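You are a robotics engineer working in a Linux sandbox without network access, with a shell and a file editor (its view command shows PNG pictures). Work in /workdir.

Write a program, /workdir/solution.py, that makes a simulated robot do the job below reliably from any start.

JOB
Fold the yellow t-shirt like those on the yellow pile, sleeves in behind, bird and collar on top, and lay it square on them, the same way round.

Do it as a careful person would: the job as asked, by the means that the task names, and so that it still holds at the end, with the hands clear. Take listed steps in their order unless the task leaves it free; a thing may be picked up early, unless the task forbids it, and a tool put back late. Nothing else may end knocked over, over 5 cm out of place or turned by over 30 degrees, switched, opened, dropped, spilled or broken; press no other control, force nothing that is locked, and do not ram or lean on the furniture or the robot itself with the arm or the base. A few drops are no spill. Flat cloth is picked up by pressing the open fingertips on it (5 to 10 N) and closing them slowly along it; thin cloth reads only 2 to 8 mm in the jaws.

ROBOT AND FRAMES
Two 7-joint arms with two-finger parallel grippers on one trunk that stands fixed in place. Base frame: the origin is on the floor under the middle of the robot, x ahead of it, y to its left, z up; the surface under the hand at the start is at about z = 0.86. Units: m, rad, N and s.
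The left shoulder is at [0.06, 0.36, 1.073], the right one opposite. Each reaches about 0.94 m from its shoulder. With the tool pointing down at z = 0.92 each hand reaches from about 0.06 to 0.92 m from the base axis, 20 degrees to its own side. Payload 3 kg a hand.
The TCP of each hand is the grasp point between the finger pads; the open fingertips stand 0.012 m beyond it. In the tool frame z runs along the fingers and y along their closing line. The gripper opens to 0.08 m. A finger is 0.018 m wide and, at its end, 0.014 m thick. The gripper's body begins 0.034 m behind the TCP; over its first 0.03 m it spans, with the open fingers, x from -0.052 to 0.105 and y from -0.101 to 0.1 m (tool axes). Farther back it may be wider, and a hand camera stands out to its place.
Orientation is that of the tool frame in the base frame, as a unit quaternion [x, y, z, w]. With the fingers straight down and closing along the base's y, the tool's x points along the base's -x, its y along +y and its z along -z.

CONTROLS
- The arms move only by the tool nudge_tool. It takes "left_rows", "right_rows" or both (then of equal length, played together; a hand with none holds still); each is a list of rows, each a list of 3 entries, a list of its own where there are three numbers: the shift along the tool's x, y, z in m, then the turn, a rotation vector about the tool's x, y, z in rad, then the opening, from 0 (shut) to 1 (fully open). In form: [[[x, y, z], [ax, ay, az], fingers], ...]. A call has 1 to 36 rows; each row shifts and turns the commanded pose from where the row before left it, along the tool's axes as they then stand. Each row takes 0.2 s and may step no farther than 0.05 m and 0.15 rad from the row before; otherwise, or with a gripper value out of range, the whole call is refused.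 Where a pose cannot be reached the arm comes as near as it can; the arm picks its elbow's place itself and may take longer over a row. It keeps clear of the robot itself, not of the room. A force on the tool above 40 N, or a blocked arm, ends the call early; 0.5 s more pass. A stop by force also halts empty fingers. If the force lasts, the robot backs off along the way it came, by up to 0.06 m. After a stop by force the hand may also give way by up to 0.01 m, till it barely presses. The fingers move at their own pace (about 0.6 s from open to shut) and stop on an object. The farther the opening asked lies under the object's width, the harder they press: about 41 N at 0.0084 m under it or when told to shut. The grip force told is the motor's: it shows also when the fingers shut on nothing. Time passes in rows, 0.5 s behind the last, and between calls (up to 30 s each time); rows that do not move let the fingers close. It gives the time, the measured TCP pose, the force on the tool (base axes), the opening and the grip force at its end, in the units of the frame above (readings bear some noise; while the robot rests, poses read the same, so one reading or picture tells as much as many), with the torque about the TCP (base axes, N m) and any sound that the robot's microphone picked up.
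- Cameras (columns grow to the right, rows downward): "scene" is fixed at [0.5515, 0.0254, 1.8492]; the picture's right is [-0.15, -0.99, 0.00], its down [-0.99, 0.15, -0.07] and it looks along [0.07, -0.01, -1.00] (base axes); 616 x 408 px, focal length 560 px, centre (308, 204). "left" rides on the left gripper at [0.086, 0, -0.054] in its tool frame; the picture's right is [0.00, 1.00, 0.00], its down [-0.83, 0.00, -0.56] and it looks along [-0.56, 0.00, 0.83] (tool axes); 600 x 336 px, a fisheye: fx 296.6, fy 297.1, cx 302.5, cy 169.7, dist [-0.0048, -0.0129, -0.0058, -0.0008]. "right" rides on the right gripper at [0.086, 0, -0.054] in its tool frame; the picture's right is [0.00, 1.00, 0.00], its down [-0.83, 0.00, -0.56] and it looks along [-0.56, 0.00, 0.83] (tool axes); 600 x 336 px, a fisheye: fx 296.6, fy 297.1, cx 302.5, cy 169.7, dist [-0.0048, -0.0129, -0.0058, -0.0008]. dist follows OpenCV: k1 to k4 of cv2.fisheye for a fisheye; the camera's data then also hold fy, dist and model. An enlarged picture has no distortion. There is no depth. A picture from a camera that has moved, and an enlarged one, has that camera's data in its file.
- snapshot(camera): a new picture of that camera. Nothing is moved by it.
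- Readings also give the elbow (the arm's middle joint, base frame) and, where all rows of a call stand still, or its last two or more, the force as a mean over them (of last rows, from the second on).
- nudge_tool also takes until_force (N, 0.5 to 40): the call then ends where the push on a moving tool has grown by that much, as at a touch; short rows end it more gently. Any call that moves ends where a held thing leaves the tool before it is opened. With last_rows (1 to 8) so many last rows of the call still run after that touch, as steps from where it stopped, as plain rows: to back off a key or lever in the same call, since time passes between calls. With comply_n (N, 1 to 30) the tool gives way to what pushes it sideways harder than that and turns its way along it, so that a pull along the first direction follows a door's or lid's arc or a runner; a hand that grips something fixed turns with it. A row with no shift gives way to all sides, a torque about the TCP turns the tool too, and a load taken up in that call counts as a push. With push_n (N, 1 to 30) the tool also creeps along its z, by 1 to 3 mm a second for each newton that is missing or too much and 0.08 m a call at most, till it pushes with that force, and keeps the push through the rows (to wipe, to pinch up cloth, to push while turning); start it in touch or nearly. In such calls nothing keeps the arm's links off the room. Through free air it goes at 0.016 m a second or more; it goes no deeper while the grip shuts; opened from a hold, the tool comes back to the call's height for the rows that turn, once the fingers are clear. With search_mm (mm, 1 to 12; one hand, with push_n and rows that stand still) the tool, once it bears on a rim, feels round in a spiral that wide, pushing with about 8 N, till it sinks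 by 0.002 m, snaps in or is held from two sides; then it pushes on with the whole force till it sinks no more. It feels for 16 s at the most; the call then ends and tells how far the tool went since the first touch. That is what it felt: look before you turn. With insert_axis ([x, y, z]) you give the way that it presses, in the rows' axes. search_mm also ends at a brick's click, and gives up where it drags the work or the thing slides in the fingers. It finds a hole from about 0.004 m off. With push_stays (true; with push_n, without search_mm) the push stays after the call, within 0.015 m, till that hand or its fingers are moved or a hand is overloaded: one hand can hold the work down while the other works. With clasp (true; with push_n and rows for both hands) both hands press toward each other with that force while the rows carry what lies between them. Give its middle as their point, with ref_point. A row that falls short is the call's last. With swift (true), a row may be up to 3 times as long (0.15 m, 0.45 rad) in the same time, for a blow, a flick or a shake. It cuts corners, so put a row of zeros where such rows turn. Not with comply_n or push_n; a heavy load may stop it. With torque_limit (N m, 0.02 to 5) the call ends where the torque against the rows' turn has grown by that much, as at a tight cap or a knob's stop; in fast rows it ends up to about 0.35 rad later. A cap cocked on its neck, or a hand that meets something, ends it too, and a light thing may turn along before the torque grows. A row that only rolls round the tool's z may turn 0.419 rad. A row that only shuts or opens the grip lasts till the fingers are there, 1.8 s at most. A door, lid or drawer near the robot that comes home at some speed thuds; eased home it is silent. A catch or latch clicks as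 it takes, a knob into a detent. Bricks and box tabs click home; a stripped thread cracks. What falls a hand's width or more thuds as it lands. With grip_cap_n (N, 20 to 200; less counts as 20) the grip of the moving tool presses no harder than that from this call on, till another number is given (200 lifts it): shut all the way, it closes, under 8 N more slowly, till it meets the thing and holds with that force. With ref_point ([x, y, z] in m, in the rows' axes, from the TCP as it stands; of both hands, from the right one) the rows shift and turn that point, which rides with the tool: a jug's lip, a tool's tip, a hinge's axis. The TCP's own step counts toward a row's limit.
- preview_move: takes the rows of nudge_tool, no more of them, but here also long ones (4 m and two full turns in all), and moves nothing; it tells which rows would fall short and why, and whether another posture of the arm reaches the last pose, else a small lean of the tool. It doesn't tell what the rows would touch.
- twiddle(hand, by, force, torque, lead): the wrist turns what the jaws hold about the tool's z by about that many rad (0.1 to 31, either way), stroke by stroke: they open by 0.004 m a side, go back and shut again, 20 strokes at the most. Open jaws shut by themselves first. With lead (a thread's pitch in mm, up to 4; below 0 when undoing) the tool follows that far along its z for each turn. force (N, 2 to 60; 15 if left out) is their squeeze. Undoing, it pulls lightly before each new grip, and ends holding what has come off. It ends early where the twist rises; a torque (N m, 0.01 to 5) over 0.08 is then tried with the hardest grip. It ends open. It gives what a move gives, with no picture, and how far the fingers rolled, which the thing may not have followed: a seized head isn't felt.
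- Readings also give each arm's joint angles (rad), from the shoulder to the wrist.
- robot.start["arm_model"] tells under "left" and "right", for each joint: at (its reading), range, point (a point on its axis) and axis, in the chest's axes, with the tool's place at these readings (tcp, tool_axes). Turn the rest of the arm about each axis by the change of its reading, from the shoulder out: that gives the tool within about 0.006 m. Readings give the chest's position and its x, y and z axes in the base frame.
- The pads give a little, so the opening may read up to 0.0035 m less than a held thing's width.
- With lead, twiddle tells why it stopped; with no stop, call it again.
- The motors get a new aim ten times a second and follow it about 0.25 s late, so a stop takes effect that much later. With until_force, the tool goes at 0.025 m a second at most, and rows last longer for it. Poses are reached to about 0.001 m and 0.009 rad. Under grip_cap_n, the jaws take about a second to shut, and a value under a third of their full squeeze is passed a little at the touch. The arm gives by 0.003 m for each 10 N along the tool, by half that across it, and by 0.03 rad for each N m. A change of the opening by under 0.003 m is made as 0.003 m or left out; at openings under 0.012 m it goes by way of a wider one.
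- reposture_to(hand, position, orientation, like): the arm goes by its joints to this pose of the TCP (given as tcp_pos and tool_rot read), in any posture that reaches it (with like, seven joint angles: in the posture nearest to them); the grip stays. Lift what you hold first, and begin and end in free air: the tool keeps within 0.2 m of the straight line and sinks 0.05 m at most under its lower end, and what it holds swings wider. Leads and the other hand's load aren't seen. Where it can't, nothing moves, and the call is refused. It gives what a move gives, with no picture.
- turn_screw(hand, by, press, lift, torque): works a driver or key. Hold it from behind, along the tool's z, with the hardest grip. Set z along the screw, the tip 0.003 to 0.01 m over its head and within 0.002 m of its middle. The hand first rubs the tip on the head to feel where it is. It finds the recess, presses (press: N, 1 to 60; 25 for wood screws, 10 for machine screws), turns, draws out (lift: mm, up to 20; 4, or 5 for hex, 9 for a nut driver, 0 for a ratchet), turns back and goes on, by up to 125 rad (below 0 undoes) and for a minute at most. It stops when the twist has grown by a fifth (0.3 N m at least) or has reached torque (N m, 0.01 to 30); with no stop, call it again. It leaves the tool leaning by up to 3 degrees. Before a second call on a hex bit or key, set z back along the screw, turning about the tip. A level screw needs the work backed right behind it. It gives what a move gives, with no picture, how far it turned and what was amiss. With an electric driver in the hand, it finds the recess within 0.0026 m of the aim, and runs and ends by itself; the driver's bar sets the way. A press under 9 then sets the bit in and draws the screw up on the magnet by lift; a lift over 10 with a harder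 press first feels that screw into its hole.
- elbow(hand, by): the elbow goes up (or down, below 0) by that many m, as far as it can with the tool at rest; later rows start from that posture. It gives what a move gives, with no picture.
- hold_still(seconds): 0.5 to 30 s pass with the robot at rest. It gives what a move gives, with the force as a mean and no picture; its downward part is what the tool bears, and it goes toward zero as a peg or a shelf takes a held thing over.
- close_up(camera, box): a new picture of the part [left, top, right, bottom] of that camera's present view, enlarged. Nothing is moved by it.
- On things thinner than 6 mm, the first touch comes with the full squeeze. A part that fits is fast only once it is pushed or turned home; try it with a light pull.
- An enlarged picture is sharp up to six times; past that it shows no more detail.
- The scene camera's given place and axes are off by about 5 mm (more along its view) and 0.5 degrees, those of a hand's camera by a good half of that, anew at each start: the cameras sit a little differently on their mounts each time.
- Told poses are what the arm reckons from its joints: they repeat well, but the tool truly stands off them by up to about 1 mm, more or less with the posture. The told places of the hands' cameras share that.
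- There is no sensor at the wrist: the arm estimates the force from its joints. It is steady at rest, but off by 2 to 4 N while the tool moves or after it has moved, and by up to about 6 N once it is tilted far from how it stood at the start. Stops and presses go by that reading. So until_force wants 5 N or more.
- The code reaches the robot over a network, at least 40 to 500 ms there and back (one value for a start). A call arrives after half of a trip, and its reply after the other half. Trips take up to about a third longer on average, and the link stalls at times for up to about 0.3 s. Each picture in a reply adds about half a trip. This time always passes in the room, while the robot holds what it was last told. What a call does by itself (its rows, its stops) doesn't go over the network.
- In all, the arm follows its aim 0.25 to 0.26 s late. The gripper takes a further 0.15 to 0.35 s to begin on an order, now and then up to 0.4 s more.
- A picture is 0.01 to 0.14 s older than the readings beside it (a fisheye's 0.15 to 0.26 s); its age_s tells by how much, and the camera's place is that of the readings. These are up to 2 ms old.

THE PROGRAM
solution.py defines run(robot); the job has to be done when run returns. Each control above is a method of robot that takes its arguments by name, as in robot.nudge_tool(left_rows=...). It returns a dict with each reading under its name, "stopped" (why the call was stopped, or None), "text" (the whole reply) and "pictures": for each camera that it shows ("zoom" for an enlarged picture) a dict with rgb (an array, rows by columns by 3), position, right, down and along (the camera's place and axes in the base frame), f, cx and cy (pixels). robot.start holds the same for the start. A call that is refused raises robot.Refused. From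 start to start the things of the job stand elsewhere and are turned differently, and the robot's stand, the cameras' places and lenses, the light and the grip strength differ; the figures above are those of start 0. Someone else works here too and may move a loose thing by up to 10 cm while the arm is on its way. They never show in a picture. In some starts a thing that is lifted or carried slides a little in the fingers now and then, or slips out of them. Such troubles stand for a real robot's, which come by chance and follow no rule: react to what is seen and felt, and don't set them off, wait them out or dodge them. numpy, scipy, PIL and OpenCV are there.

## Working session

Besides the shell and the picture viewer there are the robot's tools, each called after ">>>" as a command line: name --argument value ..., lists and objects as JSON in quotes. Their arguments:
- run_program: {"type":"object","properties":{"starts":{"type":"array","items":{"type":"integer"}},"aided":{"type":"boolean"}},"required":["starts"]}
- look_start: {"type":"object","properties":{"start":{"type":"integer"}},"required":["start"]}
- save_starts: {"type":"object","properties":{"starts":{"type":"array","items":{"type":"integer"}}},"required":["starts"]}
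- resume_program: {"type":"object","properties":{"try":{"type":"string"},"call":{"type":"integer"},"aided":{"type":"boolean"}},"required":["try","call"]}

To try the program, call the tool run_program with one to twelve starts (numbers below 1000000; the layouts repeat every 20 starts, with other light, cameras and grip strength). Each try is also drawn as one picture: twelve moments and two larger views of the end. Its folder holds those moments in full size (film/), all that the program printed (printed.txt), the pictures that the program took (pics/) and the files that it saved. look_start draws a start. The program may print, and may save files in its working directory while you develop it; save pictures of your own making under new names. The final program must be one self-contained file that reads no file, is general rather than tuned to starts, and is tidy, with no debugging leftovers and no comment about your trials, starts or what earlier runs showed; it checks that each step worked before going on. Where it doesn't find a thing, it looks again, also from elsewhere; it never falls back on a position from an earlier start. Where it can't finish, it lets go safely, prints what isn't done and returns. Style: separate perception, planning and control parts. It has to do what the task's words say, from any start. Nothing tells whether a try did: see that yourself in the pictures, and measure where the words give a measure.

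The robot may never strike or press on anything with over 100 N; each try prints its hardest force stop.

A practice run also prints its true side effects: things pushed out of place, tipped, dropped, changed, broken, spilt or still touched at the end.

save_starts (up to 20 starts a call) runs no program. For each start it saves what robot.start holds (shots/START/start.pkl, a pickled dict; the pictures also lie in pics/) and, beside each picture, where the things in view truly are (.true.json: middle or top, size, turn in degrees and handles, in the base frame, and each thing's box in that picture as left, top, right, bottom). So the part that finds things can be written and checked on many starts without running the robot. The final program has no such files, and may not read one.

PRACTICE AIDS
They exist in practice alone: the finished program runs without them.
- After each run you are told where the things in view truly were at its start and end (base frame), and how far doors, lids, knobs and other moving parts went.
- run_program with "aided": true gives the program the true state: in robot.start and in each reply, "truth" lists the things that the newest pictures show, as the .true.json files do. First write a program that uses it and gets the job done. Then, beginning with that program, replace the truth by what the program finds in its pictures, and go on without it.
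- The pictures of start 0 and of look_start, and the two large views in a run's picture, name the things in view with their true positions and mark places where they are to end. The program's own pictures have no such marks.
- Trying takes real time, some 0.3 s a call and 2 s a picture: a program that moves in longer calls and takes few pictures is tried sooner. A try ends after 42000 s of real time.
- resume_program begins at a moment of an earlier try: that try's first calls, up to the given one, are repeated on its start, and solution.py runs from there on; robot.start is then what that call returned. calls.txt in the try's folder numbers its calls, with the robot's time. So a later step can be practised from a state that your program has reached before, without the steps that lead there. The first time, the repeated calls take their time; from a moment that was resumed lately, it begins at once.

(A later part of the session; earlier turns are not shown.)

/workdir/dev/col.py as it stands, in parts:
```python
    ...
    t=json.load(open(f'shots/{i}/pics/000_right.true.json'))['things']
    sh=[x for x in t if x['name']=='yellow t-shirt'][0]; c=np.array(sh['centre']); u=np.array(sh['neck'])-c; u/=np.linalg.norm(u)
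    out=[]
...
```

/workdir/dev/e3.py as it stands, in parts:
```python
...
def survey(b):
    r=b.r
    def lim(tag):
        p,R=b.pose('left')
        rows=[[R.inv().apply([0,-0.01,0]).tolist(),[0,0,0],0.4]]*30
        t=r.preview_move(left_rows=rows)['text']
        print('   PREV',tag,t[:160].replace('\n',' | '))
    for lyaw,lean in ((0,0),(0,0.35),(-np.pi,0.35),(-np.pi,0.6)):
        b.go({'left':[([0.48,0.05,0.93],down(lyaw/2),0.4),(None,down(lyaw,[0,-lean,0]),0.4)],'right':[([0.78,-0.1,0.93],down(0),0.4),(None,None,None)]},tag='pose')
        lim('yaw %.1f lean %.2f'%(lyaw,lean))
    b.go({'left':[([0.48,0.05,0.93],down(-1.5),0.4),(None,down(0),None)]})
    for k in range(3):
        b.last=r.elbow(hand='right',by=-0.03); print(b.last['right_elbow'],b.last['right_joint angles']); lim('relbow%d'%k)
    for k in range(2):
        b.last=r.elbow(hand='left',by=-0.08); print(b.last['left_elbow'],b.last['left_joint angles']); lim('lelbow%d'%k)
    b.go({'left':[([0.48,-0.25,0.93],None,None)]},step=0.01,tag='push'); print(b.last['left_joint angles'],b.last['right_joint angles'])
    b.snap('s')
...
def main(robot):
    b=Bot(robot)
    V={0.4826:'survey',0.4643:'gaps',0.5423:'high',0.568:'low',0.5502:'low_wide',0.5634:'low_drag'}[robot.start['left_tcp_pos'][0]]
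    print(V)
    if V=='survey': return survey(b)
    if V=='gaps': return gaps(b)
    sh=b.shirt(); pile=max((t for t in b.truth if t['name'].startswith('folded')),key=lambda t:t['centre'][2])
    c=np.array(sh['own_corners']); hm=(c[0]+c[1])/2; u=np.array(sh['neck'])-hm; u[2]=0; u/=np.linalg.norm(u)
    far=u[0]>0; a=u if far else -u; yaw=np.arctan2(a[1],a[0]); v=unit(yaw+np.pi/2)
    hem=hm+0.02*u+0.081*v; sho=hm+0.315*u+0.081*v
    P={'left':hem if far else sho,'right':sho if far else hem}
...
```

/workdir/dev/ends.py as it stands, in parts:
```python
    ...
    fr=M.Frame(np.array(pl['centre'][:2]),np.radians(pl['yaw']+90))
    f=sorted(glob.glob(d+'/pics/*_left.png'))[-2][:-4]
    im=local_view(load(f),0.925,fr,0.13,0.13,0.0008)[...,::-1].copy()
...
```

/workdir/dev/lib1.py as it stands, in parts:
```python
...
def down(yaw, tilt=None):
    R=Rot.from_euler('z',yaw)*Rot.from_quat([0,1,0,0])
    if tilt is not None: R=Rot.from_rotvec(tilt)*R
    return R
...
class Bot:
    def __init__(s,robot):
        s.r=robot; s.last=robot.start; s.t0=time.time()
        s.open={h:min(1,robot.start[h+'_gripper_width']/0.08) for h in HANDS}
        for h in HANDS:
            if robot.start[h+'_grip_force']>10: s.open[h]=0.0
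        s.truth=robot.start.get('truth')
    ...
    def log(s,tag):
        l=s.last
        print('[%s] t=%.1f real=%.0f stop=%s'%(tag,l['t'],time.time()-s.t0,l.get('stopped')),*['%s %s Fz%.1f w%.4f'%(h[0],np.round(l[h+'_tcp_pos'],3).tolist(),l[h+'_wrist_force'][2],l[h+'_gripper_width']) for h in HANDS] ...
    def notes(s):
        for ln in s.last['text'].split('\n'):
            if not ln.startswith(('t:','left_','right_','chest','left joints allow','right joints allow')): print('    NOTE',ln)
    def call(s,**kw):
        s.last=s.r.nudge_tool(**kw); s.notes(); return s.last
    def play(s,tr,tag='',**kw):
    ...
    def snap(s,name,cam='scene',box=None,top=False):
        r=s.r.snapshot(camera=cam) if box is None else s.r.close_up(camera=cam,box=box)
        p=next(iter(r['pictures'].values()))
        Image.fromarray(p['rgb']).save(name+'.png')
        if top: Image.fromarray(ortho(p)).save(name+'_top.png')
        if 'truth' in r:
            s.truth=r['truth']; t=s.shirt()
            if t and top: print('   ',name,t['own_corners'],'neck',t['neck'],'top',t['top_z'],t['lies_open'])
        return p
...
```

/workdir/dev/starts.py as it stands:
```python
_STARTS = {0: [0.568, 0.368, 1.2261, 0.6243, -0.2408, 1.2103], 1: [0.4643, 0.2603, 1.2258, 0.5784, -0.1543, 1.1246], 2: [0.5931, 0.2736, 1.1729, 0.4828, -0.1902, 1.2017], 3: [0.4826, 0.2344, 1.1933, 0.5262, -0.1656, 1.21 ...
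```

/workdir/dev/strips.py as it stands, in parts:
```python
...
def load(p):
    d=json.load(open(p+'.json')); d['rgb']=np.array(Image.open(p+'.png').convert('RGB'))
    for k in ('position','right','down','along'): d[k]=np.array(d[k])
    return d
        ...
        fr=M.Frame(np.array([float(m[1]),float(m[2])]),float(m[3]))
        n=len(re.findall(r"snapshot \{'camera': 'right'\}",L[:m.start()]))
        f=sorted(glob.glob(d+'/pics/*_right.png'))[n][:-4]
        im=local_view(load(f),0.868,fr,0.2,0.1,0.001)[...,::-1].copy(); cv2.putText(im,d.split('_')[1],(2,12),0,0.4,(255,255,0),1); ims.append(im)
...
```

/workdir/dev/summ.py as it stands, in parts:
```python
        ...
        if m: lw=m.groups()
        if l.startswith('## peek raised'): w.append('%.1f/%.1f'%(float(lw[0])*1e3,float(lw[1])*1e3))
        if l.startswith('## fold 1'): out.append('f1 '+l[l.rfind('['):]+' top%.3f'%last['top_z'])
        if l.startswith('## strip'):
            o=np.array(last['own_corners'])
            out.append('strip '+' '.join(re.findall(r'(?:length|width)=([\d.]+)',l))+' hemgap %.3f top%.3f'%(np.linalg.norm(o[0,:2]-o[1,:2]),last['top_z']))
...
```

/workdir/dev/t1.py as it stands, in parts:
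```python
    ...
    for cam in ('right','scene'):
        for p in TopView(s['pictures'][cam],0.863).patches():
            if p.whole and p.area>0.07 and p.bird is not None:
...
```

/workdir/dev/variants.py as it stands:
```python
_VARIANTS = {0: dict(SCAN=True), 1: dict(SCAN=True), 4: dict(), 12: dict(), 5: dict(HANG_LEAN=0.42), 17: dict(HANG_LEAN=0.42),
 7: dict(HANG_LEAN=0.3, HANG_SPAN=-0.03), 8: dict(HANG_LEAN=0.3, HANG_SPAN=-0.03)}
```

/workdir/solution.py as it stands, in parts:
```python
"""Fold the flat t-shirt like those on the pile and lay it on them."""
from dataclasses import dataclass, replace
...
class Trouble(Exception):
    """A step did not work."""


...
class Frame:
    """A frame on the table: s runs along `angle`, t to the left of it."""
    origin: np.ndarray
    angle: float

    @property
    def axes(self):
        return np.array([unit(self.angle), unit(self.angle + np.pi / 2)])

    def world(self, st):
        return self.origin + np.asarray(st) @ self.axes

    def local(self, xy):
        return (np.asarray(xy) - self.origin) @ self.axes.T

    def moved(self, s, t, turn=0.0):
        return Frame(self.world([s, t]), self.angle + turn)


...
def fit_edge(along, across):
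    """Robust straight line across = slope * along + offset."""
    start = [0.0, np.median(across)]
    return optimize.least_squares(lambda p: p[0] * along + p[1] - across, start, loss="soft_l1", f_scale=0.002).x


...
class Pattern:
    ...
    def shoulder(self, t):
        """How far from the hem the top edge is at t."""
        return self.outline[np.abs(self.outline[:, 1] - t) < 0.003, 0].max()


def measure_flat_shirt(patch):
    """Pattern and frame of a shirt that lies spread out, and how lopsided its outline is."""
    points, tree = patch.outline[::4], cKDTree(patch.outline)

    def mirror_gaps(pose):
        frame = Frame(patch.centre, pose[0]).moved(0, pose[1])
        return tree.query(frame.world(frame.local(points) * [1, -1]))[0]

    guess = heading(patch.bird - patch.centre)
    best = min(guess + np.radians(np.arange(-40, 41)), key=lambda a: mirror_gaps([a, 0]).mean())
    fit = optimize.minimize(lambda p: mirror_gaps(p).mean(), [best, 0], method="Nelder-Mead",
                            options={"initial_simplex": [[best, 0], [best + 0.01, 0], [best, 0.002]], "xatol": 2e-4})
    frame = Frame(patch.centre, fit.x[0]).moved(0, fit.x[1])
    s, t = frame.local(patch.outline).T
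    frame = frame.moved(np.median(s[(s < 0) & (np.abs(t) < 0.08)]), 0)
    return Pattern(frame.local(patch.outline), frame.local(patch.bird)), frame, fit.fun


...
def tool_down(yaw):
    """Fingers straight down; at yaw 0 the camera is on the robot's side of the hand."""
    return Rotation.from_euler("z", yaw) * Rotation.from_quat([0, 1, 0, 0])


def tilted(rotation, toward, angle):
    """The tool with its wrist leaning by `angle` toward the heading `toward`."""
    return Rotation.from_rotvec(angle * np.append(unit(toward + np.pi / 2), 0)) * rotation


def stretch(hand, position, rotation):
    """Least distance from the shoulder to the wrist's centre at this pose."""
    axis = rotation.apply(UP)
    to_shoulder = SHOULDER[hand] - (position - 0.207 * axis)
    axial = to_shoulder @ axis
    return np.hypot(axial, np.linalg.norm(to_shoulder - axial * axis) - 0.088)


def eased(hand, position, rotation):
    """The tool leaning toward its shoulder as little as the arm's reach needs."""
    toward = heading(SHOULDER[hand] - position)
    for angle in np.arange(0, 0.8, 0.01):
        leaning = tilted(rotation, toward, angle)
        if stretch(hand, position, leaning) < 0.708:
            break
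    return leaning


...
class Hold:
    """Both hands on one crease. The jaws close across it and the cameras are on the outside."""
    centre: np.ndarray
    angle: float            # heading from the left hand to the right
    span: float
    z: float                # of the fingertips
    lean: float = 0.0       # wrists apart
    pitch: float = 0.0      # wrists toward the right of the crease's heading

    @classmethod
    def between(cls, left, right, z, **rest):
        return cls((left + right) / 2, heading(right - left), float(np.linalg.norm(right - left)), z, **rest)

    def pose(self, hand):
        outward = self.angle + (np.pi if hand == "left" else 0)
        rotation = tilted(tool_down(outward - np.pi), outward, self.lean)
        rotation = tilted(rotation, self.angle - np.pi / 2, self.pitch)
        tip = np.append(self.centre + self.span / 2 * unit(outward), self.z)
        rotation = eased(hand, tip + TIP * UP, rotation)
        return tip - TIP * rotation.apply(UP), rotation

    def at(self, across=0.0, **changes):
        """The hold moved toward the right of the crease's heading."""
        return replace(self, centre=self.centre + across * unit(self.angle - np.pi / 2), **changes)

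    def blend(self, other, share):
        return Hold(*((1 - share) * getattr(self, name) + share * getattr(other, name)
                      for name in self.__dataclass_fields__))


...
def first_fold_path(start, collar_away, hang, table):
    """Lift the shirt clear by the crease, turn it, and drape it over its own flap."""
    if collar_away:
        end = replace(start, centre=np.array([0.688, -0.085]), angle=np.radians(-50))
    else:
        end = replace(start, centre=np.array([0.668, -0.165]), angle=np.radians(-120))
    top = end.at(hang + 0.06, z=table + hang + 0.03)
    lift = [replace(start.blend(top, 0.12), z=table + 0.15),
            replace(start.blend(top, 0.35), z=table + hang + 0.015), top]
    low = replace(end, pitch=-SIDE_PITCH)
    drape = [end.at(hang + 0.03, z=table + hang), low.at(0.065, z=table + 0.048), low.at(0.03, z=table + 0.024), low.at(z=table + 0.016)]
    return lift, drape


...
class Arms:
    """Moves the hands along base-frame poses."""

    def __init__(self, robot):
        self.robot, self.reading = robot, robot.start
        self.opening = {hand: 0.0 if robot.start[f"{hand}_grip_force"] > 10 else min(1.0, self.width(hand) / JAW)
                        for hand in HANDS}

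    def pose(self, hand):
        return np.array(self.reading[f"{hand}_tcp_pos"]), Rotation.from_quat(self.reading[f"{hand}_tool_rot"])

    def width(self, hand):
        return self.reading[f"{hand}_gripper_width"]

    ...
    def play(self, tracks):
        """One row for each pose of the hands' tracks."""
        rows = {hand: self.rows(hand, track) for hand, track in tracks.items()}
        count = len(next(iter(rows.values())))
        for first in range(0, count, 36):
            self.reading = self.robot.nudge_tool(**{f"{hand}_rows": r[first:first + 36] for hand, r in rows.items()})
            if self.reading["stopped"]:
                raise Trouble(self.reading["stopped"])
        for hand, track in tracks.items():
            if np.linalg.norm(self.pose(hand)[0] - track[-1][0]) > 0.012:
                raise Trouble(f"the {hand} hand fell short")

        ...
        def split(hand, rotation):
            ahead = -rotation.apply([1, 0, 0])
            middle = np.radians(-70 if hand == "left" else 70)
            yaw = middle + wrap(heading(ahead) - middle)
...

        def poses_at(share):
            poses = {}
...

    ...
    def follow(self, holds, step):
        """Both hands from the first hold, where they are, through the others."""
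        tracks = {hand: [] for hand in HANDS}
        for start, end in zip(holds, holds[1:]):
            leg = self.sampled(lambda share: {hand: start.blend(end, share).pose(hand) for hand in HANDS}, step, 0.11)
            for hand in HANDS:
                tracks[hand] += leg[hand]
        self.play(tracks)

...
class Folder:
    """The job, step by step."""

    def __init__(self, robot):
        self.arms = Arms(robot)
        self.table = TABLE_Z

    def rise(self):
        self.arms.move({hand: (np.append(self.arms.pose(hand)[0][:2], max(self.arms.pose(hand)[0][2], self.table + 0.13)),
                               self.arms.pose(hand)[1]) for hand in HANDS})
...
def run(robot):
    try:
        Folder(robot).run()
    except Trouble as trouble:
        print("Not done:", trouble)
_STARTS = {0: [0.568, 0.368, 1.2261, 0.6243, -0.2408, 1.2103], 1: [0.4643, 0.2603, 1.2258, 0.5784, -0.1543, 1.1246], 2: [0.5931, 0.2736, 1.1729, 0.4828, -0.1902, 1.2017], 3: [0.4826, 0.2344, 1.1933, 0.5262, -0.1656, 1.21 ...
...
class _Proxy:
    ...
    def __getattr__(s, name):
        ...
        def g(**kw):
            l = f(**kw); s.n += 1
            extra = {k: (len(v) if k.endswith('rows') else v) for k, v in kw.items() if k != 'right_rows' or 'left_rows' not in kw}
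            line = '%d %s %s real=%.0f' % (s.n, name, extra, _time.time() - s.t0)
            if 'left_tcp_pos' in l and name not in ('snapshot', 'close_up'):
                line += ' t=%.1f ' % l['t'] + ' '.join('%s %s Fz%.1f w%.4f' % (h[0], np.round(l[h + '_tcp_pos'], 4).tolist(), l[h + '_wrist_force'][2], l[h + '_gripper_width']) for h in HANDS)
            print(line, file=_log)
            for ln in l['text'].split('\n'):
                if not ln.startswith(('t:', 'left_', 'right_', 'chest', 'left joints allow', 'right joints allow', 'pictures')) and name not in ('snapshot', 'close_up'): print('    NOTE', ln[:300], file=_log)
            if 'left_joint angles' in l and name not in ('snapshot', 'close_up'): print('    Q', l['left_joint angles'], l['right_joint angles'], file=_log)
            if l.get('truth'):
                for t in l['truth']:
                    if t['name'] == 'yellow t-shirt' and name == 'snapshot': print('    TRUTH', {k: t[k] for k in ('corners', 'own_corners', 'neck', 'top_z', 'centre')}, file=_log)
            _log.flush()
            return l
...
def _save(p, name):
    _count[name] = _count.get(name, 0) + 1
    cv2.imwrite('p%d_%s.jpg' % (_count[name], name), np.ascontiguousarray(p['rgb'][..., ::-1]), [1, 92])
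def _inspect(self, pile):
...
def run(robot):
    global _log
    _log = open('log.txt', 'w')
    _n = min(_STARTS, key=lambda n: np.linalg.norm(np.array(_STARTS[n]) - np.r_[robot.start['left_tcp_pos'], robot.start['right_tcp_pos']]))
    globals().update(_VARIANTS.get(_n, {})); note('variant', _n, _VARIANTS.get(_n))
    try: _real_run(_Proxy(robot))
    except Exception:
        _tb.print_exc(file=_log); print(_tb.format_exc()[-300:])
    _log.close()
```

```bash
cd /workdir && cp dev/main.py dev/main_v1.py && cp dev/wrap.py dev/wrap_v1.py && cat > dev/main.py <<'E'
"""Fold the flat yellow t-shirt like those on the pile and lay it square on them.

The shirt stays face up. Each of its three folds is made the same way: both hands pinch the
line of the crease, lift it, and drape the cloth so that the part beyond the crease ends up
underneath. The two sides are folded on the table, and the lower half on the pile itself.
"""
from dataclasses import dataclass, fields, replace

import cv2
import numpy as np
from scipy import ndimage, optimize
from scipy.spatial import cKDTree
from scipy.spatial.transform import Rotation

HANDS = ("left", "right")
UP = np.array([0.0, 0.0, 1.0])


class Trouble(Exception):
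    """A step did not work."""


def unit(angle):
    return np.array([np.cos(angle), np.sin(angle)])


def heading(vector):
    return float(np.arctan2(vector[1], vector[0]))


def wrap(angle):
    return (angle + np.pi) % (2 * np.pi) - np.pi


def distance(a, b):
    return float(np.linalg.norm(np.subtract(a, b)))


@dataclass(frozen=True)
class Frame:
    """A frame on the table: s runs along `angle`, t to the left of it."""
    origin: np.ndarray
    angle: float

    @property
    def axes(self):
        return np.array([unit(self.angle), unit(self.angle + np.pi / 2)])

    def world(self, st):
        return self.origin + np.asarray(st) @ self.axes

    def local(self, xy):
        return (np.asarray(xy) - self.origin) @ self.axes.T

    def moved(self, s, t, turn=0.0):
        return Frame(self.world([s, t]), self.angle + turn)


# ---------------------------------------------------------------- perception

CELL = 0.001
MAP_X = np.arange(0.28, 1.0, CELL)
MAP_Y = np.arange(-0.75, 0.75, CELL)
CAMERA_AXES = ("right", "down", "along")
MOUNT_SPREAD = np.array([0.003, 0.003, 0.006, 0.005, 0.005, 0.005, 0.01])   # shift, turn, lens scale


def project(picture, points):
    """Fisheye columns and rows of base-frame points; far outside the picture where out of view."""
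    ray = np.asarray(points, float) - picture["position"]
    x, y, z = (ray @ np.asarray(picture[axis]) for axis in CAMERA_AXES)
    radius = np.hypot(x, y) + 1e-9
    angle = np.arctan2(radius, z)
    spread = angle * np.polyval([*picture["dist"][::-1], 1.0], angle ** 2)
    spread = np.where(angle < 1.0, spread, 10.0) / radius
    return picture["cx"] + picture["f"] * spread * x, picture["cy"] + picture["fy"] * spread * y


def corrected(picture, error):
    """The picture with its camera's data put right by a mount error."""
    axes = np.array([picture[axis] for axis in CAMERA_AXES])
    turned = Rotation.from_rotvec(error[3:6]).as_matrix().T @ axes
    return {**picture, **dict(zip(CAMERA_AXES, turned)), "position": picture["position"] + error[:3] @ axes,
            "f": picture["f"] * (1 + error[6]), "fy": picture["fy"] * (1 + error[6])}


def calibrate(sightings, height_spread):
    """A camera's mount error from (view, map place) sightings of one mark.

    Also gives the mark's position and the worst miss in pixels.
    """
    marks = [np.append(place, view.z) for view, place in sightings]

    def misses(p):
        return np.concatenate([np.subtract(project(corrected(view.picture, p[:7] * MOUNT_SPREAD), p[7:]),
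                                           project(view.picture, mark))
                               for (view, _), mark in zip(sightings, marks)])

    best = optimize.least_squares(lambda p: np.r_[misses(p) / 0.4, p[:7], (p[9] - marks[0][2]) / height_spread],
                                  np.r_[np.zeros(7), marks[0]]).x
    return best[:7] * MOUNT_SPREAD, best[7:], np.abs(misses(best)).max()


def clear_pixels(picture, jaws_open):
    """The pixels of a hand camera's picture that its own fingers leave free."""
    clear = np.ones(picture["rgb"].shape[:2], np.uint8)
    inner = 88 if jaws_open else 0
    finger = np.array([[inner, 58], [175, 58], [250, 175], [inner, 175]])
    for side in (1, -1):
        cv2.fillPoly(clear, [np.int32(finger * [side, 1] + [picture["cx"], picture["cy"]])], 0)
    return clear


@dataclass
class Blob:
    """A connected region on the table, as seen from above."""
    outline: np.ndarray
    centre: np.ndarray
    area: float
    whole: bool
    bird: "Blob | None" = None


class TopView:
    """A picture redrawn as a map of the level plane at height z, sorted into cloth and print."""

    def __init__(self, picture, z, jaws_open=True):
        self.picture, self.z = picture, z
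        x, y = np.meshgrid(MAP_X, MAP_Y, indexing="ij")
        u, v = (c.astype(np.float32) for c in project(picture, np.stack([x, y, np.full_like(x, z)], -1)))
        self.seen = cv2.remap(clear_pixels(picture, jaws_open), u, v, cv2.INTER_NEAREST) > 0
        smooth = cv2.GaussianBlur(picture["rgb"].astype(np.float32), (0, 0), 0.8) + 1.0
        red, green, blue = np.moveaxis(cv2.remap(smooth, u, v, cv2.INTER_LINEAR, borderValue=(1, 1, 1)), -1, 0)
        warm = self.seen & (green > 0.6 * red) & (green < 0.99 * red) & (green > 25)
        paleness = blue / green
        wood = warm & (paleness > 0.55) & (paleness < 0.85)
        limit = (np.median(paleness[wood]) if wood.any() else 0.7) - 0.14
        self.yellow = warm & (paleness < limit)
        self.cloth = self.solid(self.yellow, 7)
        self.ink = self.solid(self.cloth & (paleness > 0.95) & (blue > 0.8 * red), 3)

    @staticmethod
    def solid(mask, size):
        disc = cv2.getStructuringElement(cv2.MORPH_ELLIPSE, (size, size))
        closed = cv2.morphologyEx(mask.astype(np.uint8), cv2.MORPH_CLOSE, disc)
        return cv2.morphologyEx(ndimage.binary_fill_holes(closed).astype(np.uint8), cv2.MORPH_OPEN, disc) > 0

    def blobs(self, mask, least_area):
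        corner = np.array([MAP_X[0], MAP_Y[0]])
        hidden = ~ndimage.binary_erosion(self.seen, iterations=3)
        count, labels, stats, centres = cv2.connectedComponentsWithStats(mask.astype(np.uint8))
        for label in range(1, count):
            area = stats[label, cv2.CC_STAT_AREA] * CELL ** 2
            if area >= least_area:
                cells = labels == label
                contours = cv2.findContours(cells.astype(np.uint8), cv2.RETR_EXTERNAL, cv2.CHAIN_APPROX_NONE)[0]
                yield cells, Blob(corner + CELL * max(contours, key=len)[:, 0, ::-1], corner + CELL * centres[label][::-1],
                                  area, not (cells & hidden).any())

    def birds(self, within=True):
        """The printed birds, the largest first."""
        return sorted((blob for _, blob in self.blobs(self.ink & within, 3e-4)), key=lambda blob: -blob.area)

    def patches(self):
        """The pieces of yellow cloth, each with its bird if that shows."""
        return [replace(blob, bird=next(iter(self.birds(cells)), None)) for cells, blob in self.blobs(self.cloth, 0.008)]

    def mismatch(self, outline):
        """The share of the view on both sides of an outline that is not as the outline has it."""
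        inside = np.zeros(self.seen.shape, np.uint8)
        cv2.fillPoly(inside, [np.int32((outline - [MAP_X[0], MAP_Y[0]]) / CELL)[:, ::-1]], 1)
        depth = CELL * (cv2.distanceTransform(inside, cv2.DIST_L2, 3) + cv2.distanceTransform(1 - inside, cv2.DIST_L2, 3))
        band = self.seen & (depth > 0.007) & (depth < 0.03)
        return float((self.cloth != inside)[band].mean()) if band.any() else 1.0


def fit_frame(parts, pivot, pivot_at):
    """The frame that lays model points on the outlines paired with them; points with no match are ignored.

    The search starts from all headings that put the model point `pivot` at the place `pivot_at`.
    """
    trees = [(points, cKDTree(outline)) for points, outline in parts]

    def posed(p):
        return Frame(pivot_at + p[:2], p[2]).moved(*-pivot)

    def cost(p):
        frame = posed(p)
        return sum(np.minimum(np.hypot(tree.query(frame.world(points))[0], 0.002), 0.01).sum() for points, tree in trees)

    start = min((np.array([0, 0, angle]) for angle in np.radians(np.arange(-180, 180, 3))), key=cost)
    simplex = start + np.vstack([np.zeros(3), np.diag([0.004, 0.004, 0.03])])
    return posed(optimize.minimize(cost, start, method="Nelder-Mead", options={"initial_simplex": simplex, "xatol": 2e-4}).x)


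def fit_edge(along, across):
    """Robust straight line across = slope * along + offset."""
    start = [0.0, np.median(across)]
    return optimize.least_squares(lambda p: p[0] * along + p[1] - across, start, loss="soft_l1", f_scale=0.002).x


@dataclass
class Pattern:
    """The spread-out shirt in its own frame: s from the hem to the collar, t from its middle."""
    outline: np.ndarray
    bird: np.ndarray
    bird_centre: np.ndarray
    bird_area: float

    @classmethod
    def measure(cls, patch):
        """The pattern of a patch; None unless that is as symmetric as a spread-out shirt."""
        points, tree = patch.outline[::4], cKDTree(patch.outline)

        def lopsidedness(p):
            frame = Frame(patch.centre, p[0]).moved(0, p[1])
            return tree.query(frame.world(frame.local(points) * [1, -1]))[0].mean()

        angles = heading(patch.bird.centre - patch.centre) + np.radians(np.arange(-40, 41))
        best = min(angles, key=lambda angle: lopsidedness([angle, 0]))
        fit = optimize.minimize(lopsidedness, [best, 0], method="Nelder-Mead",
                                options={"initial_simplex": [[best, 0], [best + 0.01, 0], [best, 0.002]], "xatol": 2e-4})
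        if fit.fun > 0.004:
            return None
        frame = Frame(patch.centre, fit.x[0]).moved(0, fit.x[1])
        s, t = frame.local(patch.outline).T
        frame = frame.moved(np.median(s[(s < 0) & (np.abs(t) < 0.08)]), 0)
        return cls(frame.local(patch.outline), frame.local(patch.bird.outline), frame.local(patch.bird.centre), patch.bird.area)

    @property
    def sleeve_reach(self):
        return np.abs(self.outline[:, 1]).max()

    def shoulder(self, t):
        """How far from the hem the top edge is at t."""
        return self.outline[np.abs(self.outline[:, 1] - t) < 0.003, 0].max()


@dataclass
class Shirt:
    """The shirt as it lies now."""
    pattern: Pattern
    frame: Frame
    outline: np.ndarray

    @classmethod
    def locate(cls, pattern, patch):
        """The shirt in a patch; None unless its front lies flat and face up from hem to collar."""
        if patch.bird is None or patch.bird.area < 0.7 * pattern.bird_area:
            return None
        frame = fit_frame([(pattern.outline[::6], patch.outline), (pattern.bird[::3], patch.bird.outline)],
                          pattern.bird_centre, patch.bird.centre)
        ends = pattern.outline[np.abs(pattern.outline[:, 1]) < 0.045]
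        gaps = cKDTree(patch.outline).query(frame.world(ends))[0]
        return cls(pattern, frame, patch.outline) if np.percentile(gaps, 90) < 0.015 else None

    def edge(self, side, s):
        """How far from the middle the cloth reaches on one side (1 left, -1 right) at s."""
        points = self.frame.local(self.outline)
        return (side * points[np.abs(points[:, 0] - s) < 0.004, 1]).max(initial=0.0)


@dataclass
class Slab:
    """A roughly rectangular patch: a frame in its middle with s toward the collar, and its size."""
    frame: Frame
    length: float
    width: float

    @classmethod
    def measure(cls, outline, angle):
        """The rectangle of an outline whose s axis is near `angle`."""
        centre, _, turn = cv2.minAreaRect(np.float32(outline))
        frame = Frame(np.array(centre), angle + wrap(4 * (np.radians(turn) - angle)) / 4)
        for _ in range(2):
            s, t = frame.local(outline).T
            middle = (s > 0.7 * s.min()) & (s < 0.7 * s.max())
            left, right = (fit_edge(s[middle & (side * t > 0)], t[middle & (side * t > 0)]) for side in (1, -1))
            frame = frame.moved(0, (left[1] + right[1]) / 2, (left[0] + right[0]) / 2)
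        width = left[1] - right[1]
        s, t = frame.local(outline).T
        low = np.median(s[(s < 0) & (np.abs(t) < 0.35 * width)])
        high = np.percentile(s[(s > 0) & (np.abs(t) < 0.45 * width)], 90)
        return cls(frame.moved((low + high) / 2, 0), high - low, width)

    @property
    def corners(self):
        return self.frame.world(np.array([[1, 1], [1, -1], [-1, -1], [-1, 1]]) * [self.length / 2, self.width / 2])


@dataclass
class Pile(Slab):
    """The pile: its rectangle, the height of its top, and its bird in its frame."""
    top: float
    bird: np.ndarray
    bird_centre: np.ndarray
    bird_area: float

    @classmethod
    def from_views(cls, patch, bird, top):
        """From its patch as mapped at the height of its edges, and its bird as mapped at its top."""
        slab = Slab.measure(patch.outline, heading(patch.centre - bird.centre))
        frame = slab.frame
        return cls(frame, slab.length, slab.width, top, frame.local(bird.outline), frame.local(bird.centre), bird.area)

    def placed_by(self, view):
        """The pile where a view's nearest whole bird says it is; None if no such bird shows."""
        expected = self.frame.world(self.bird_centre)
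        birds = [bird for bird in view.birds()
                 if bird.whole and 0.6 < bird.area / self.bird_area < 1.6 and distance(bird.centre, expected) < 0.16]
        if not birds:
            return None
        bird = min(birds, key=lambda bird: distance(bird.centre, expected))
        return replace(self, frame=fit_frame([(self.bird[::2], bird.outline)], self.bird_centre, bird.centre))

    def shift_to(self, other):
        return np.linalg.norm(other.corners - self.corners, axis=1).max()


def faults(packet, pile):
    """What is not neat about the folded shirt that lies on the pile."""
    s, t = pile.frame.local(packet.outline).T
    beyond = np.array([s.max(), -s.min(), t.max(), -t.min()]) - np.repeat([pile.length, pile.width], 2) / 2
    found = []
    if np.abs(beyond).max() > 0.025:
        found.append("its edges are off the pile's")
    if max(abs(beyond[0] + beyond[1]), abs(beyond[2] + beyond[3])) > 0.025:
        found.append("its size is not the pile's")
    if packet.bird is None or distance(pile.frame.local(packet.bird.centre), pile.bird_centre) > 0.03:
        found.append("its bird is not where the pile's is")
    return found


# ------------------------------------------------------------------ planning

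TIP = 0.012                 # fingertips beyond the TCP
CAMERA_IN_TOOL = np.array([0.086, 0.0, -0.054])
SHOULDER = {"left": np.array([0.06, 0.36, 1.073]), "right": np.array([0.06, -0.36, 1.073])}
END_INSET = 0.02            # of a side crease's pinches from the hem and the shoulder
EDGE_INSET = 0.015          # of the waist's pinches from the folded edges
SPREAD = 0.012              # a folded shirt gets this much wider while it hangs
TAPER = 0.002               # and more so at its shoulders
PITCH = 0.4                 # lays a pinched crease over toward the outside


def tool_down(yaw):
    """Fingers straight down; at yaw 0 the camera is on the robot's side of the hand."""
    return Rotation.from_euler("z", yaw) * Rotation.from_quat([0, 1, 0, 0])


def tilted(rotation, toward, angle):
    """The tool with its wrist leaning by `angle` toward the heading `toward`."""
    return Rotation.from_rotvec(angle * np.append(unit(toward + np.pi / 2), 0)) * rotation


def stretch(hand, position, rotation):
    """Least distance from the shoulder to the wrist's centre at this pose."""
    axis = rotation.apply(UP)
    to_shoulder = SHOULDER[hand] - (position - 0.207 * axis)
    axial = to_shoulder @ axis
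    return np.hypot(axial, np.linalg.norm(to_shoulder - axial * axis) - 0.088)


def eased(hand, position, rotation):
    """The tool leaning toward its shoulder as little as the arm's reach needs."""
    toward = heading(SHOULDER[hand] - position)
    for angle in np.arange(0, 0.8, 0.01):
        leaning = tilted(rotation, toward, angle)
        if stretch(hand, position, leaning) < 0.708:
            break
    return leaning


def look_pose(hand, target, height, yaw=0.0, tilt=0.16):
    """The pose whose camera faces a point from `height` above it; with more tilt it looks more steeply down."""
    rotation = tilted(tool_down(yaw), yaw, tilt)
    camera = target + height * np.append(-np.tan(0.5 - tilt) * unit(yaw), 1.0)
    position = camera - rotation.apply(CAMERA_IN_TOOL)
    return position, eased(hand, position, rotation)


def survey_poses(hand, mark):
    """Poses that show a mark from several sides and in several parts of the picture."""
    inward = -1 if hand == "left" else 1
    return [look_pose(hand, mark + [0, aside, 0], height, inward * yaw)
            for aside, height, yaw in ((0.14, 0.3, 0.0), (-0.14, 0.3, 0.0), (0.0, 0.24, 1.4), (0.0, 0.3, 2.6))]


@dataclass(frozen=True)
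class Hold:
    """Both hands on one crease. The jaws close across it and the cameras are on the outside."""
    centre: np.ndarray
    angle: float            # heading from the left hand to the right
    span: float
    z: float                # of the fingertips
    lean: float = 0.0       # wrists apart
    pitch: float = 0.0      # wrists toward the right of the crease's heading

    @classmethod
    def between(cls, left, right, z, lean=0.0):
        return cls((left + right) / 2, heading(right - left), distance(left, right), z, lean)

    def pose(self, hand):
        outward = self.angle + (np.pi if hand == "left" else 0)
        rotation = tilted(tool_down(outward - np.pi), outward, self.lean)
        rotation = tilted(rotation, self.angle - np.pi / 2, self.pitch)
        tip = np.append(self.centre + self.span / 2 * unit(outward), self.z)
        rotation = eased(hand, tip + TIP * UP, rotation)
        return tip - TIP * rotation.apply(UP), rotation

    def at(self, across=0.0, **changes):
        """The hold moved toward the right of the crease's heading."""
        return replace(self, centre=self.centre + across * unit(self.angle - np.pi / 2), **changes)

    def blend(self, other, share):
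        return Hold(*((1 - share) * getattr(self, field.name) + share * getattr(other, field.name) for field in fields(self)))


@dataclass
class Fold:
    """The holds of one fold: where to pinch, the way up, and the way down."""
    pinch: Hold
    lift: list
    drape: list


def half_width(pile):
    return (pile.width - SPREAD) / 2


def crease_ends(shirt, side, pile):
    """The hem and shoulder pinches (s, t) of one side's crease."""
    hem, top = side * (half_width(pile) + TAPER), side * (half_width(pile) - TAPER)
    return np.array([[END_INSET, hem], [shirt.pattern.shoulder(top) - END_INSET, top]])


def is_folded(shirt, side, pile):
    ends = crease_ends(shirt, side, pile) * [1, side]
    return all(shirt.edge(side, s) < t + 0.015 for s, t in np.linspace(ends[0], ends[1], 30))


def leading_side(shirt):
    """The side to fold first: with the hands uncrossed on its crease, it lies to their left."""
    return 1 if np.cos(shirt.frame.angle + np.pi / 3) > 0 else -1


def side_pinch(shirt, side, pile, table):
    return Hold.between(*shirt.frame.world(crease_ends(shirt, side, pile)[::leading_side(shirt)]), table + 0.003)


def tuck(end, outward, table):
    """The last holds of a side fold, shallow so that the short flap at the hem is swept under."""
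    return [end.at(-outward * behind, z=table + height, pitch=outward * PITCH)
            for behind, height in ((0.065, 0.048), (0.03, 0.024), (0.0, 0.016))]


def turning_fold(shirt, pile, table, opening):
    """Lift the shirt clear by its leading crease, turn it aslant for both arms, and drape it over the flap."""
    side = leading_side(shirt)
    start = side_pinch(shirt, side, pile, table)
    centre, angle = ([0.688, -0.085], -0.87) if side == 1 else ([0.668, -0.165], -2.09)
    clear_of_pile = np.clip(pile.corners[:, 1].min() - 0.135, -0.06, 0.0)
    end = replace(start, centre=np.add(centre, [0, clear_of_pile]), angle=angle)
    hang = half_width(pile) + shirt.pattern.sleeve_reach - opening / 2
    top = end.at(hang + 0.06, z=table + hang + 0.03)
    lift = [start.blend(top, 0.12).at(z=table + 0.15), start.blend(top, 0.35).at(z=table + hang + 0.015), top]
    return Fold(start, lift, [end.at(hang + 0.03, z=table + hang), *tuck(end, -1, table)])


def standing_fold(shirt, side, pile, table, opening):
    """Raise one crease toward the other till its sleeve hangs free, then drape it back over the flap."""
    start = side_pinch(shirt, side, pile, table)
    outward = -side * leading_side(shirt)
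    high = table + shirt.pattern.sleeve_reach - half_width(pile) - opening / 2 + 0.02
    lift = [start.at(outward * (short - 2 * half_width(pile)), z=high) for short in (0.053, 0.038)]
    return Fold(start, lift, tuck(start, outward, table))


def waist_pinch(shirt, pile, table):
    """The hold across the strip, a pile's length from the collar, and the length of the part below it."""
    strip = Slab.measure(shirt.outline, shirt.frame.angle)
    s = min(strip.length / 2 - pile.length - 0.002, -0.004)
    square = replace(shirt, frame=strip.frame)
    left, right = (strip.frame.world([s, side * (square.edge(side, s) - EDGE_INSET)]) for side in (1, -1))
    return Hold.between(left, right, table + 0.008, lean=0.13), strip.length / 2 + s


def stacking_fold(start, lower_length, pile, opening):
    """Carry the halved strip past the pile's collar end and swing it down onto the pile, taut all the way.

    While it hangs the fingers toe in, which keeps the side flaps shut.
    """
    hang = lower_length + 0.012 - opening / 2
    reach = hang + 0.035
    end = replace(start, centre=pile.frame.world([0.021 - pile.length / 2, 0]), lean=0.3,
                  angle=start.angle + wrap(pile.frame.angle - np.pi / 2 - start.angle))
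    over = end.at(-reach, z=pile.top + hang + 0.025, lean=0.4)
    lift = [start.blend(over, 0.05).at(z=start.z + hang + 0.04), start.blend(over, 0.2).at(z=over.z), over]
    drape = [end.at(-reach * (1 - np.sin(swing)), z=pile.top + 0.022 + (hang - 0.035) * np.cos(swing),
                    lean=np.interp(swing, [np.pi / 4, np.pi / 2], [over.lean, end.lean]), pitch=min(PITCH, 0.8 * swing))
             for swing in np.linspace(0, np.pi / 2, 7)]
    return Fold(start, lift, drape)


# ------------------------------------------------------------------- control

JAW = 0.08                  # full opening
PRESS_N = 8
POSTURE = {"left": [0.5, 0.6, 0.0, 1.7, 0.0, 1.0, -0.8],        # the right elbow stays out to its side,
           "right": [-0.5, 1.15, 1.3, 1.4, -1.1, 1.3, -1.2]}    # which leaves room for the left hand
TABLE_Z = 0.86
SIDE_OPENING, WAIST_OPENING = 0.035, 0.052      # of the jaws before a pinch
TWO_LAYERS, FOUR_LAYERS = 0.002, 0.0044         # least readings of a good pinch


class Arms:
    """Moves the hands along base-frame poses."""

    def __init__(self, robot):
        self.robot, self.reading = robot, robot.start
        self.opening = JAW

    def pose(self, hand):
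        return np.array(self.reading[f"{hand}_tcp_pos"]), Rotation.from_quat(self.reading[f"{hand}_tool_rot"])

    def width(self, hand):
        return self.reading[f"{hand}_gripper_width"]

    def command(self, control, **arguments):
        try:
            self.reading = getattr(self.robot, control)(**arguments)
        except self.robot.Refused as refusal:
            raise Trouble(f"a move was refused ({refusal})") from refusal
        if self.reading["stopped"]:
            raise Trouble(self.reading["stopped"])

    def travel(self, hand, pose):
        """Through free air to a pose, arriving in the arm's working posture."""
        self.command("reposture_to", hand=hand, position=pose[0].tolist(), orientation=pose[1].as_quat().tolist(),
                     like=POSTURE[hand])

    def rows(self, hand, track):
        position, rotation = self.pose(hand)
        rows = []
        for next_position, next_rotation in track:
            rows.append([rotation.inv().apply(next_position - position).tolist(),
                         (rotation.inv() * next_rotation).as_rotvec().tolist(), self.opening / JAW])
            position, rotation = next_position, next_rotation
        return rows

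    def play(self, tracks):
        """One row for each pose of the hands' tracks."""
        rows = {hand: self.rows(hand, track) for hand, track in tracks.items()}
        for first in range(0, max(map(len, rows.values())), 36):
            self.command("nudge_tool", **{f"{hand}_rows": part[first:first + 36] for hand, part in rows.items()})
        for hand, track in tracks.items():
            if distance(self.pose(hand)[0], track[-1][0]) > 0.012:
                raise Trouble(f"the {hand} hand fell short")

    @staticmethod
    def sampled(poses_at, step):
        """The hands' tracks along poses_at(0..1), in steps no longer than given."""
        count = 1
        while True:
            poses = [poses_at(share) for share in np.linspace(0, 1, count + 1)]
            worst = max(max(distance(a[hand][0], b[hand][0]) / step, (a[hand][1].inv() * b[hand][1]).magnitude() / 0.11)
                        for a, b in zip(poses, poses[1:]) for hand in a)
            if worst <= 1:
                return {hand: [pose[hand] for pose in poses[1:]] for hand in poses[0]}
            count = int(np.ceil(count * worst))

    def shift(self, shifts, step=0.03):
        """Hands straight by so much, without turning."""
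        starts = {hand: self.pose(hand) for hand in shifts}
        self.play(self.sampled(lambda share: {hand: (position + share * np.asarray(shifts[hand]), rotation)
                                              for hand, (position, rotation) in starts.items()}, step))

    def follow(self, holds, step):
        """Both hands from the first hold, where they are, through the others."""
        legs = [self.sampled(lambda share: {hand: start.blend(end, share).pose(hand) for hand in HANDS}, step)
                for start, end in zip(holds, holds[1:])]
        self.play({hand: [pose for leg in legs for pose in leg[hand]] for hand in HANDS})

    def work_jaws(self, openings, **options):
        rows = [[[0, 0, 0], [0, 0, 0], float(opening) / JAW] for opening in openings]
        self.opening = float(openings[-1])
        self.command("nudge_tool", left_rows=rows, right_rows=rows, **options)

    def press(self):
        """Both hands down till they bear on what is under them."""
        for _ in range(4):
            self.work_jaws([self.opening] * 8, push_n=PRESS_N)
            if all(self.reading[f"{hand}_wrist_force"][2] > 0.65 * PRESS_N for hand in HANDS):
                return
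        raise Trouble("the fingertips found nothing to press on")


class Folder:
    """The job, step by step."""

    def __init__(self, robot):
        self.robot, self.arms = robot, Arms(robot)
        self.mounts = {hand: np.zeros(7) for hand in HANDS}
        self.table = TABLE_Z
        self.pattern = self.pile = None
        self.shirt_at = np.array([0.62, SHOULDER["right"][1] / 2])

    # Looking

    def view(self, hand, z):
        picture = self.robot.snapshot(camera=hand)["pictures"][hand]
        return TopView(corrected(picture, self.mounts[hand]), z, self.arms.opening == JAW)

    def search(self, hand, near, z, height, fits, name):
        """The nearest whole patch that fits, looking from one place after another."""
        places = [near + offset for offset in ([0, 0], [0, 0], [0, 0.15], [0, -0.15], [-0.1, 0], [0.1, 0])]
        for index, place in enumerate(places):
            self.arms.travel(hand, look_pose(hand, np.append(place, z), height))
            patches = sorted(filter(fits, self.view(hand, z).patches()), key=lambda patch: distance(patch.centre, near))
            if patches and patches[0].whole:
                return patches[0]
            if patches and index == 0:
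                places[1] = patches[0].centre
        raise Trouble(f"{name} is not to be seen")

    def find_shirt_patch(self):
        patch = self.search("right", self.shirt_at, self.table + 0.005, 0.48, lambda patch: patch.area > 0.04, "the shirt")
        self.shirt_at = patch.centre
        return patch

    def find_pile_patch(self, near, z):
        return self.search("left", near, z, 0.34, lambda patch: patch.bird and patch.area < 0.05, "the pile")

    def survey_mark(self, hand, find, z, height_spread):
        """Calibrate a hand's camera on the bird that `find` gives, and return that bird's position."""
        for _ in range(3):
            mark, sightings = np.append(find(), z), []
            for pose in survey_poses(hand, mark):
                self.arms.travel(hand, pose)
                view = self.view(hand, z)
                sightings += [(view, bird.centre) for bird in view.birds() if distance(bird.centre, mark[:2]) < 0.04][:1]
            if len(sightings) >= 3:
                error, mark, miss = calibrate(sightings, height_spread)
                if miss < 2.0:
                    self.mounts[hand] = error
                    break
        return mark

    def measure_pile(self, near, top):
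        patch = self.find_pile_patch(near, top)
        self.arms.travel("left", look_pose("left", np.append(patch.centre, top), 0.28, tilt=0.42))
        view = self.view("left", top)
        edges = TopView(view.picture, top - 0.012).patches()
        if not edges or not view.birds():
            raise Trouble("the pile could not be measured")
        self.pile = Pile.from_views(min(edges, key=lambda edge: distance(edge.centre, patch.centre)),
                                    min(view.birds(), key=lambda bird: distance(bird.centre, patch.bird.centre)), top)

    def survey(self):
        self.arms.work_jaws([JAW])
        pile_near = np.array([0.6, SHOULDER["left"][1] - 0.06])
        mark = self.survey_mark("left", lambda: self.find_pile_patch(pile_near, self.table + 0.04).bird.centre,
                                self.table + 0.04, 0.03)
        self.measure_pile(mark[:2], mark[2])
        self.survey_mark("right", lambda: (lambda patch: (patch.bird or patch).centre)(self.find_shirt_patch()),
                         self.table + 0.005, 0.003)
        for _ in range(3):
            patch = self.find_shirt_patch()
            self.pattern = patch.bird and Pattern.measure(patch)
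            if self.pattern:
                return
        raise Trouble("the shirt does not lie spread out and face up")

    def stand_back(self):
        """The hands open and up to their lookouts, the one farther from its own first."""
        poses = {"left": look_pose("left", np.append(self.pile.frame.origin, self.pile.top), 0.34),
                 "right": look_pose("right", np.append(self.shirt_at, self.table + 0.005), 0.48)}
        for hand in sorted(HANDS, key=lambda hand: -distance(self.arms.pose(hand)[0][:2], poses[hand][0][:2])):
            self.arms.travel(hand, poses[hand])
        self.arms.work_jaws([JAW])

    def look(self):
        """The shirt as it lies now; the pile is measured anew if it has been moved."""
        self.stand_back()
        seen = self.pile.placed_by(self.view("left", self.pile.top))
        if seen is None or self.pile.shift_to(seen) > 0.012:
            self.measure_pile(self.pile.frame.origin, self.pile.top)
        for _ in range(2):
            shirt = Shirt.locate(self.pattern, self.find_shirt_patch())
            if shirt:
                return shirt
        raise Trouble("the shirt's front no longer lies flat")

    # Handling

    def pinch(self, hold, opening, least, shirt):
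        """Pinch up the cloth at a hold and raise it a little; returns the raised hold."""
        arms = self.arms
        apart = hold.at(z=hold.z + 0.15, span=max(hold.span, 0.28))
        for hand in reversed(HANDS):
            arms.travel(hand, apart.pose(hand))
        arms.opening = opening
        hover, raised = hold.at(z=hold.z + 0.035), hold.at(z=hold.z + 0.04)
        arms.follow([apart, hold.at(z=hold.z + 0.08), hover], 0.035)
        if max(self.view(hand, hold.z).mismatch(shirt.outline) for hand in HANDS) > 0.15:
            raise Trouble("the shirt has been moved")
        arms.follow([hover, hold.at(z=hold.z + 0.008)], 0.02)
        arms.press()
        arms.work_jaws(np.linspace(opening, 0, 6), push_n=PRESS_N)
        arms.shift({hand: raised.pose(hand)[0] - arms.pose(hand)[0] for hand in HANDS}, 0.015)
        self.check_grip(least)
        return raised

    def check_grip(self, least):
        for hand in HANDS:
            if self.arms.width(hand) < least:
                raise Trouble(f"the {hand} hand does not hold all of the cloth")

    def drape(self, fold, opening):
        """From the top of the lift down, let go, and draw the fingers off the crease."""
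        arms, end = self.arms, fold.drape[-1]
        self.check_grip(TWO_LAYERS / 2)
        arms.follow([fold.lift[-1], *fold.drape[:-2]], 0.024)
        arms.follow(fold.drape[-3:], 0.016)
        arms.work_jaws([opening])
        off = end.at(0.022 * np.sign(end.pitch), z=end.z + 0.025)
        arms.follow([end, off], 0.015)
        arms.follow([off, off.at(z=end.z + 0.13, span=max(end.span, 0.28), pitch=0.0)], 0.03)

    def let_go(self):
        """Set down whatever the hands hold, open them and lift them clear."""
        arms = self.arms
        if arms.opening == 0:
            drops = {}
            for hand in HANDS:
                position = arms.pose(hand)[0]
                floor = self.pile.top + 0.02 if distance(position[:2], self.pile.frame.origin) < 0.2 else self.table
                drops[hand] = min(0.0, floor + 0.028 - position[2]) * UP
            try:
                arms.shift(drops)
            finally:
                arms.work_jaws([SIDE_OPENING])
        arms.shift({hand: max(0.0, self.table + 0.17 - arms.pose(hand)[0][2]) * UP for hand in HANDS})

    # The folds

    def fold_side(self, shirt, sides, opening):
        if len(sides) == 2:
            fold, step = turning_fold(shirt, self.pile, self.table, opening), 0.035
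        else:
            fold, step = standing_fold(shirt, sides[0], self.pile, self.table, opening), 0.02
        raised = self.pinch(fold.pinch, opening, TWO_LAYERS, shirt)
        self.arms.follow([raised, *fold.lift], step)
        self.drape(fold, opening)

    def stack(self, shirt, opening):
        start, lower_length = waist_pinch(shirt, self.pile, self.table)
        raised = self.pinch(start, opening, FOUR_LAYERS, shirt)
        fold = stacking_fold(start, lower_length, self.pile, opening)
        self.arms.follow([raised, *fold.lift], 0.025)
        for _ in range(3):
            seen = [self.pile.placed_by(self.view(hand, self.pile.top)) for hand in HANDS]
            seen = [pile for pile in seen if pile]
            if not seen or min(self.pile.shift_to(pile) for pile in seen) < 0.015:
                break
            over, self.pile = fold.lift[-1], seen[0]
            fold = stacking_fold(start, lower_length, self.pile, opening)
            self.arms.follow([over, fold.lift[-1]], 0.025)
        self.drape(fold, opening)

    def fold_and_stack(self):
        """Look, make whichever fold is due, and look again; a fold that fails is tried anew with wider jaws."""
        failures = 0
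        for _ in range(9):
            shirt = self.look()
            sides = [side for side in (1, -1) if not is_folded(shirt, side, self.pile)]
            wider = 0.007 * min(failures, 2)
            try:
                if not sides:
                    return self.stack(shirt, WAIST_OPENING + wider)
                self.fold_side(shirt, sides, SIDE_OPENING + wider)
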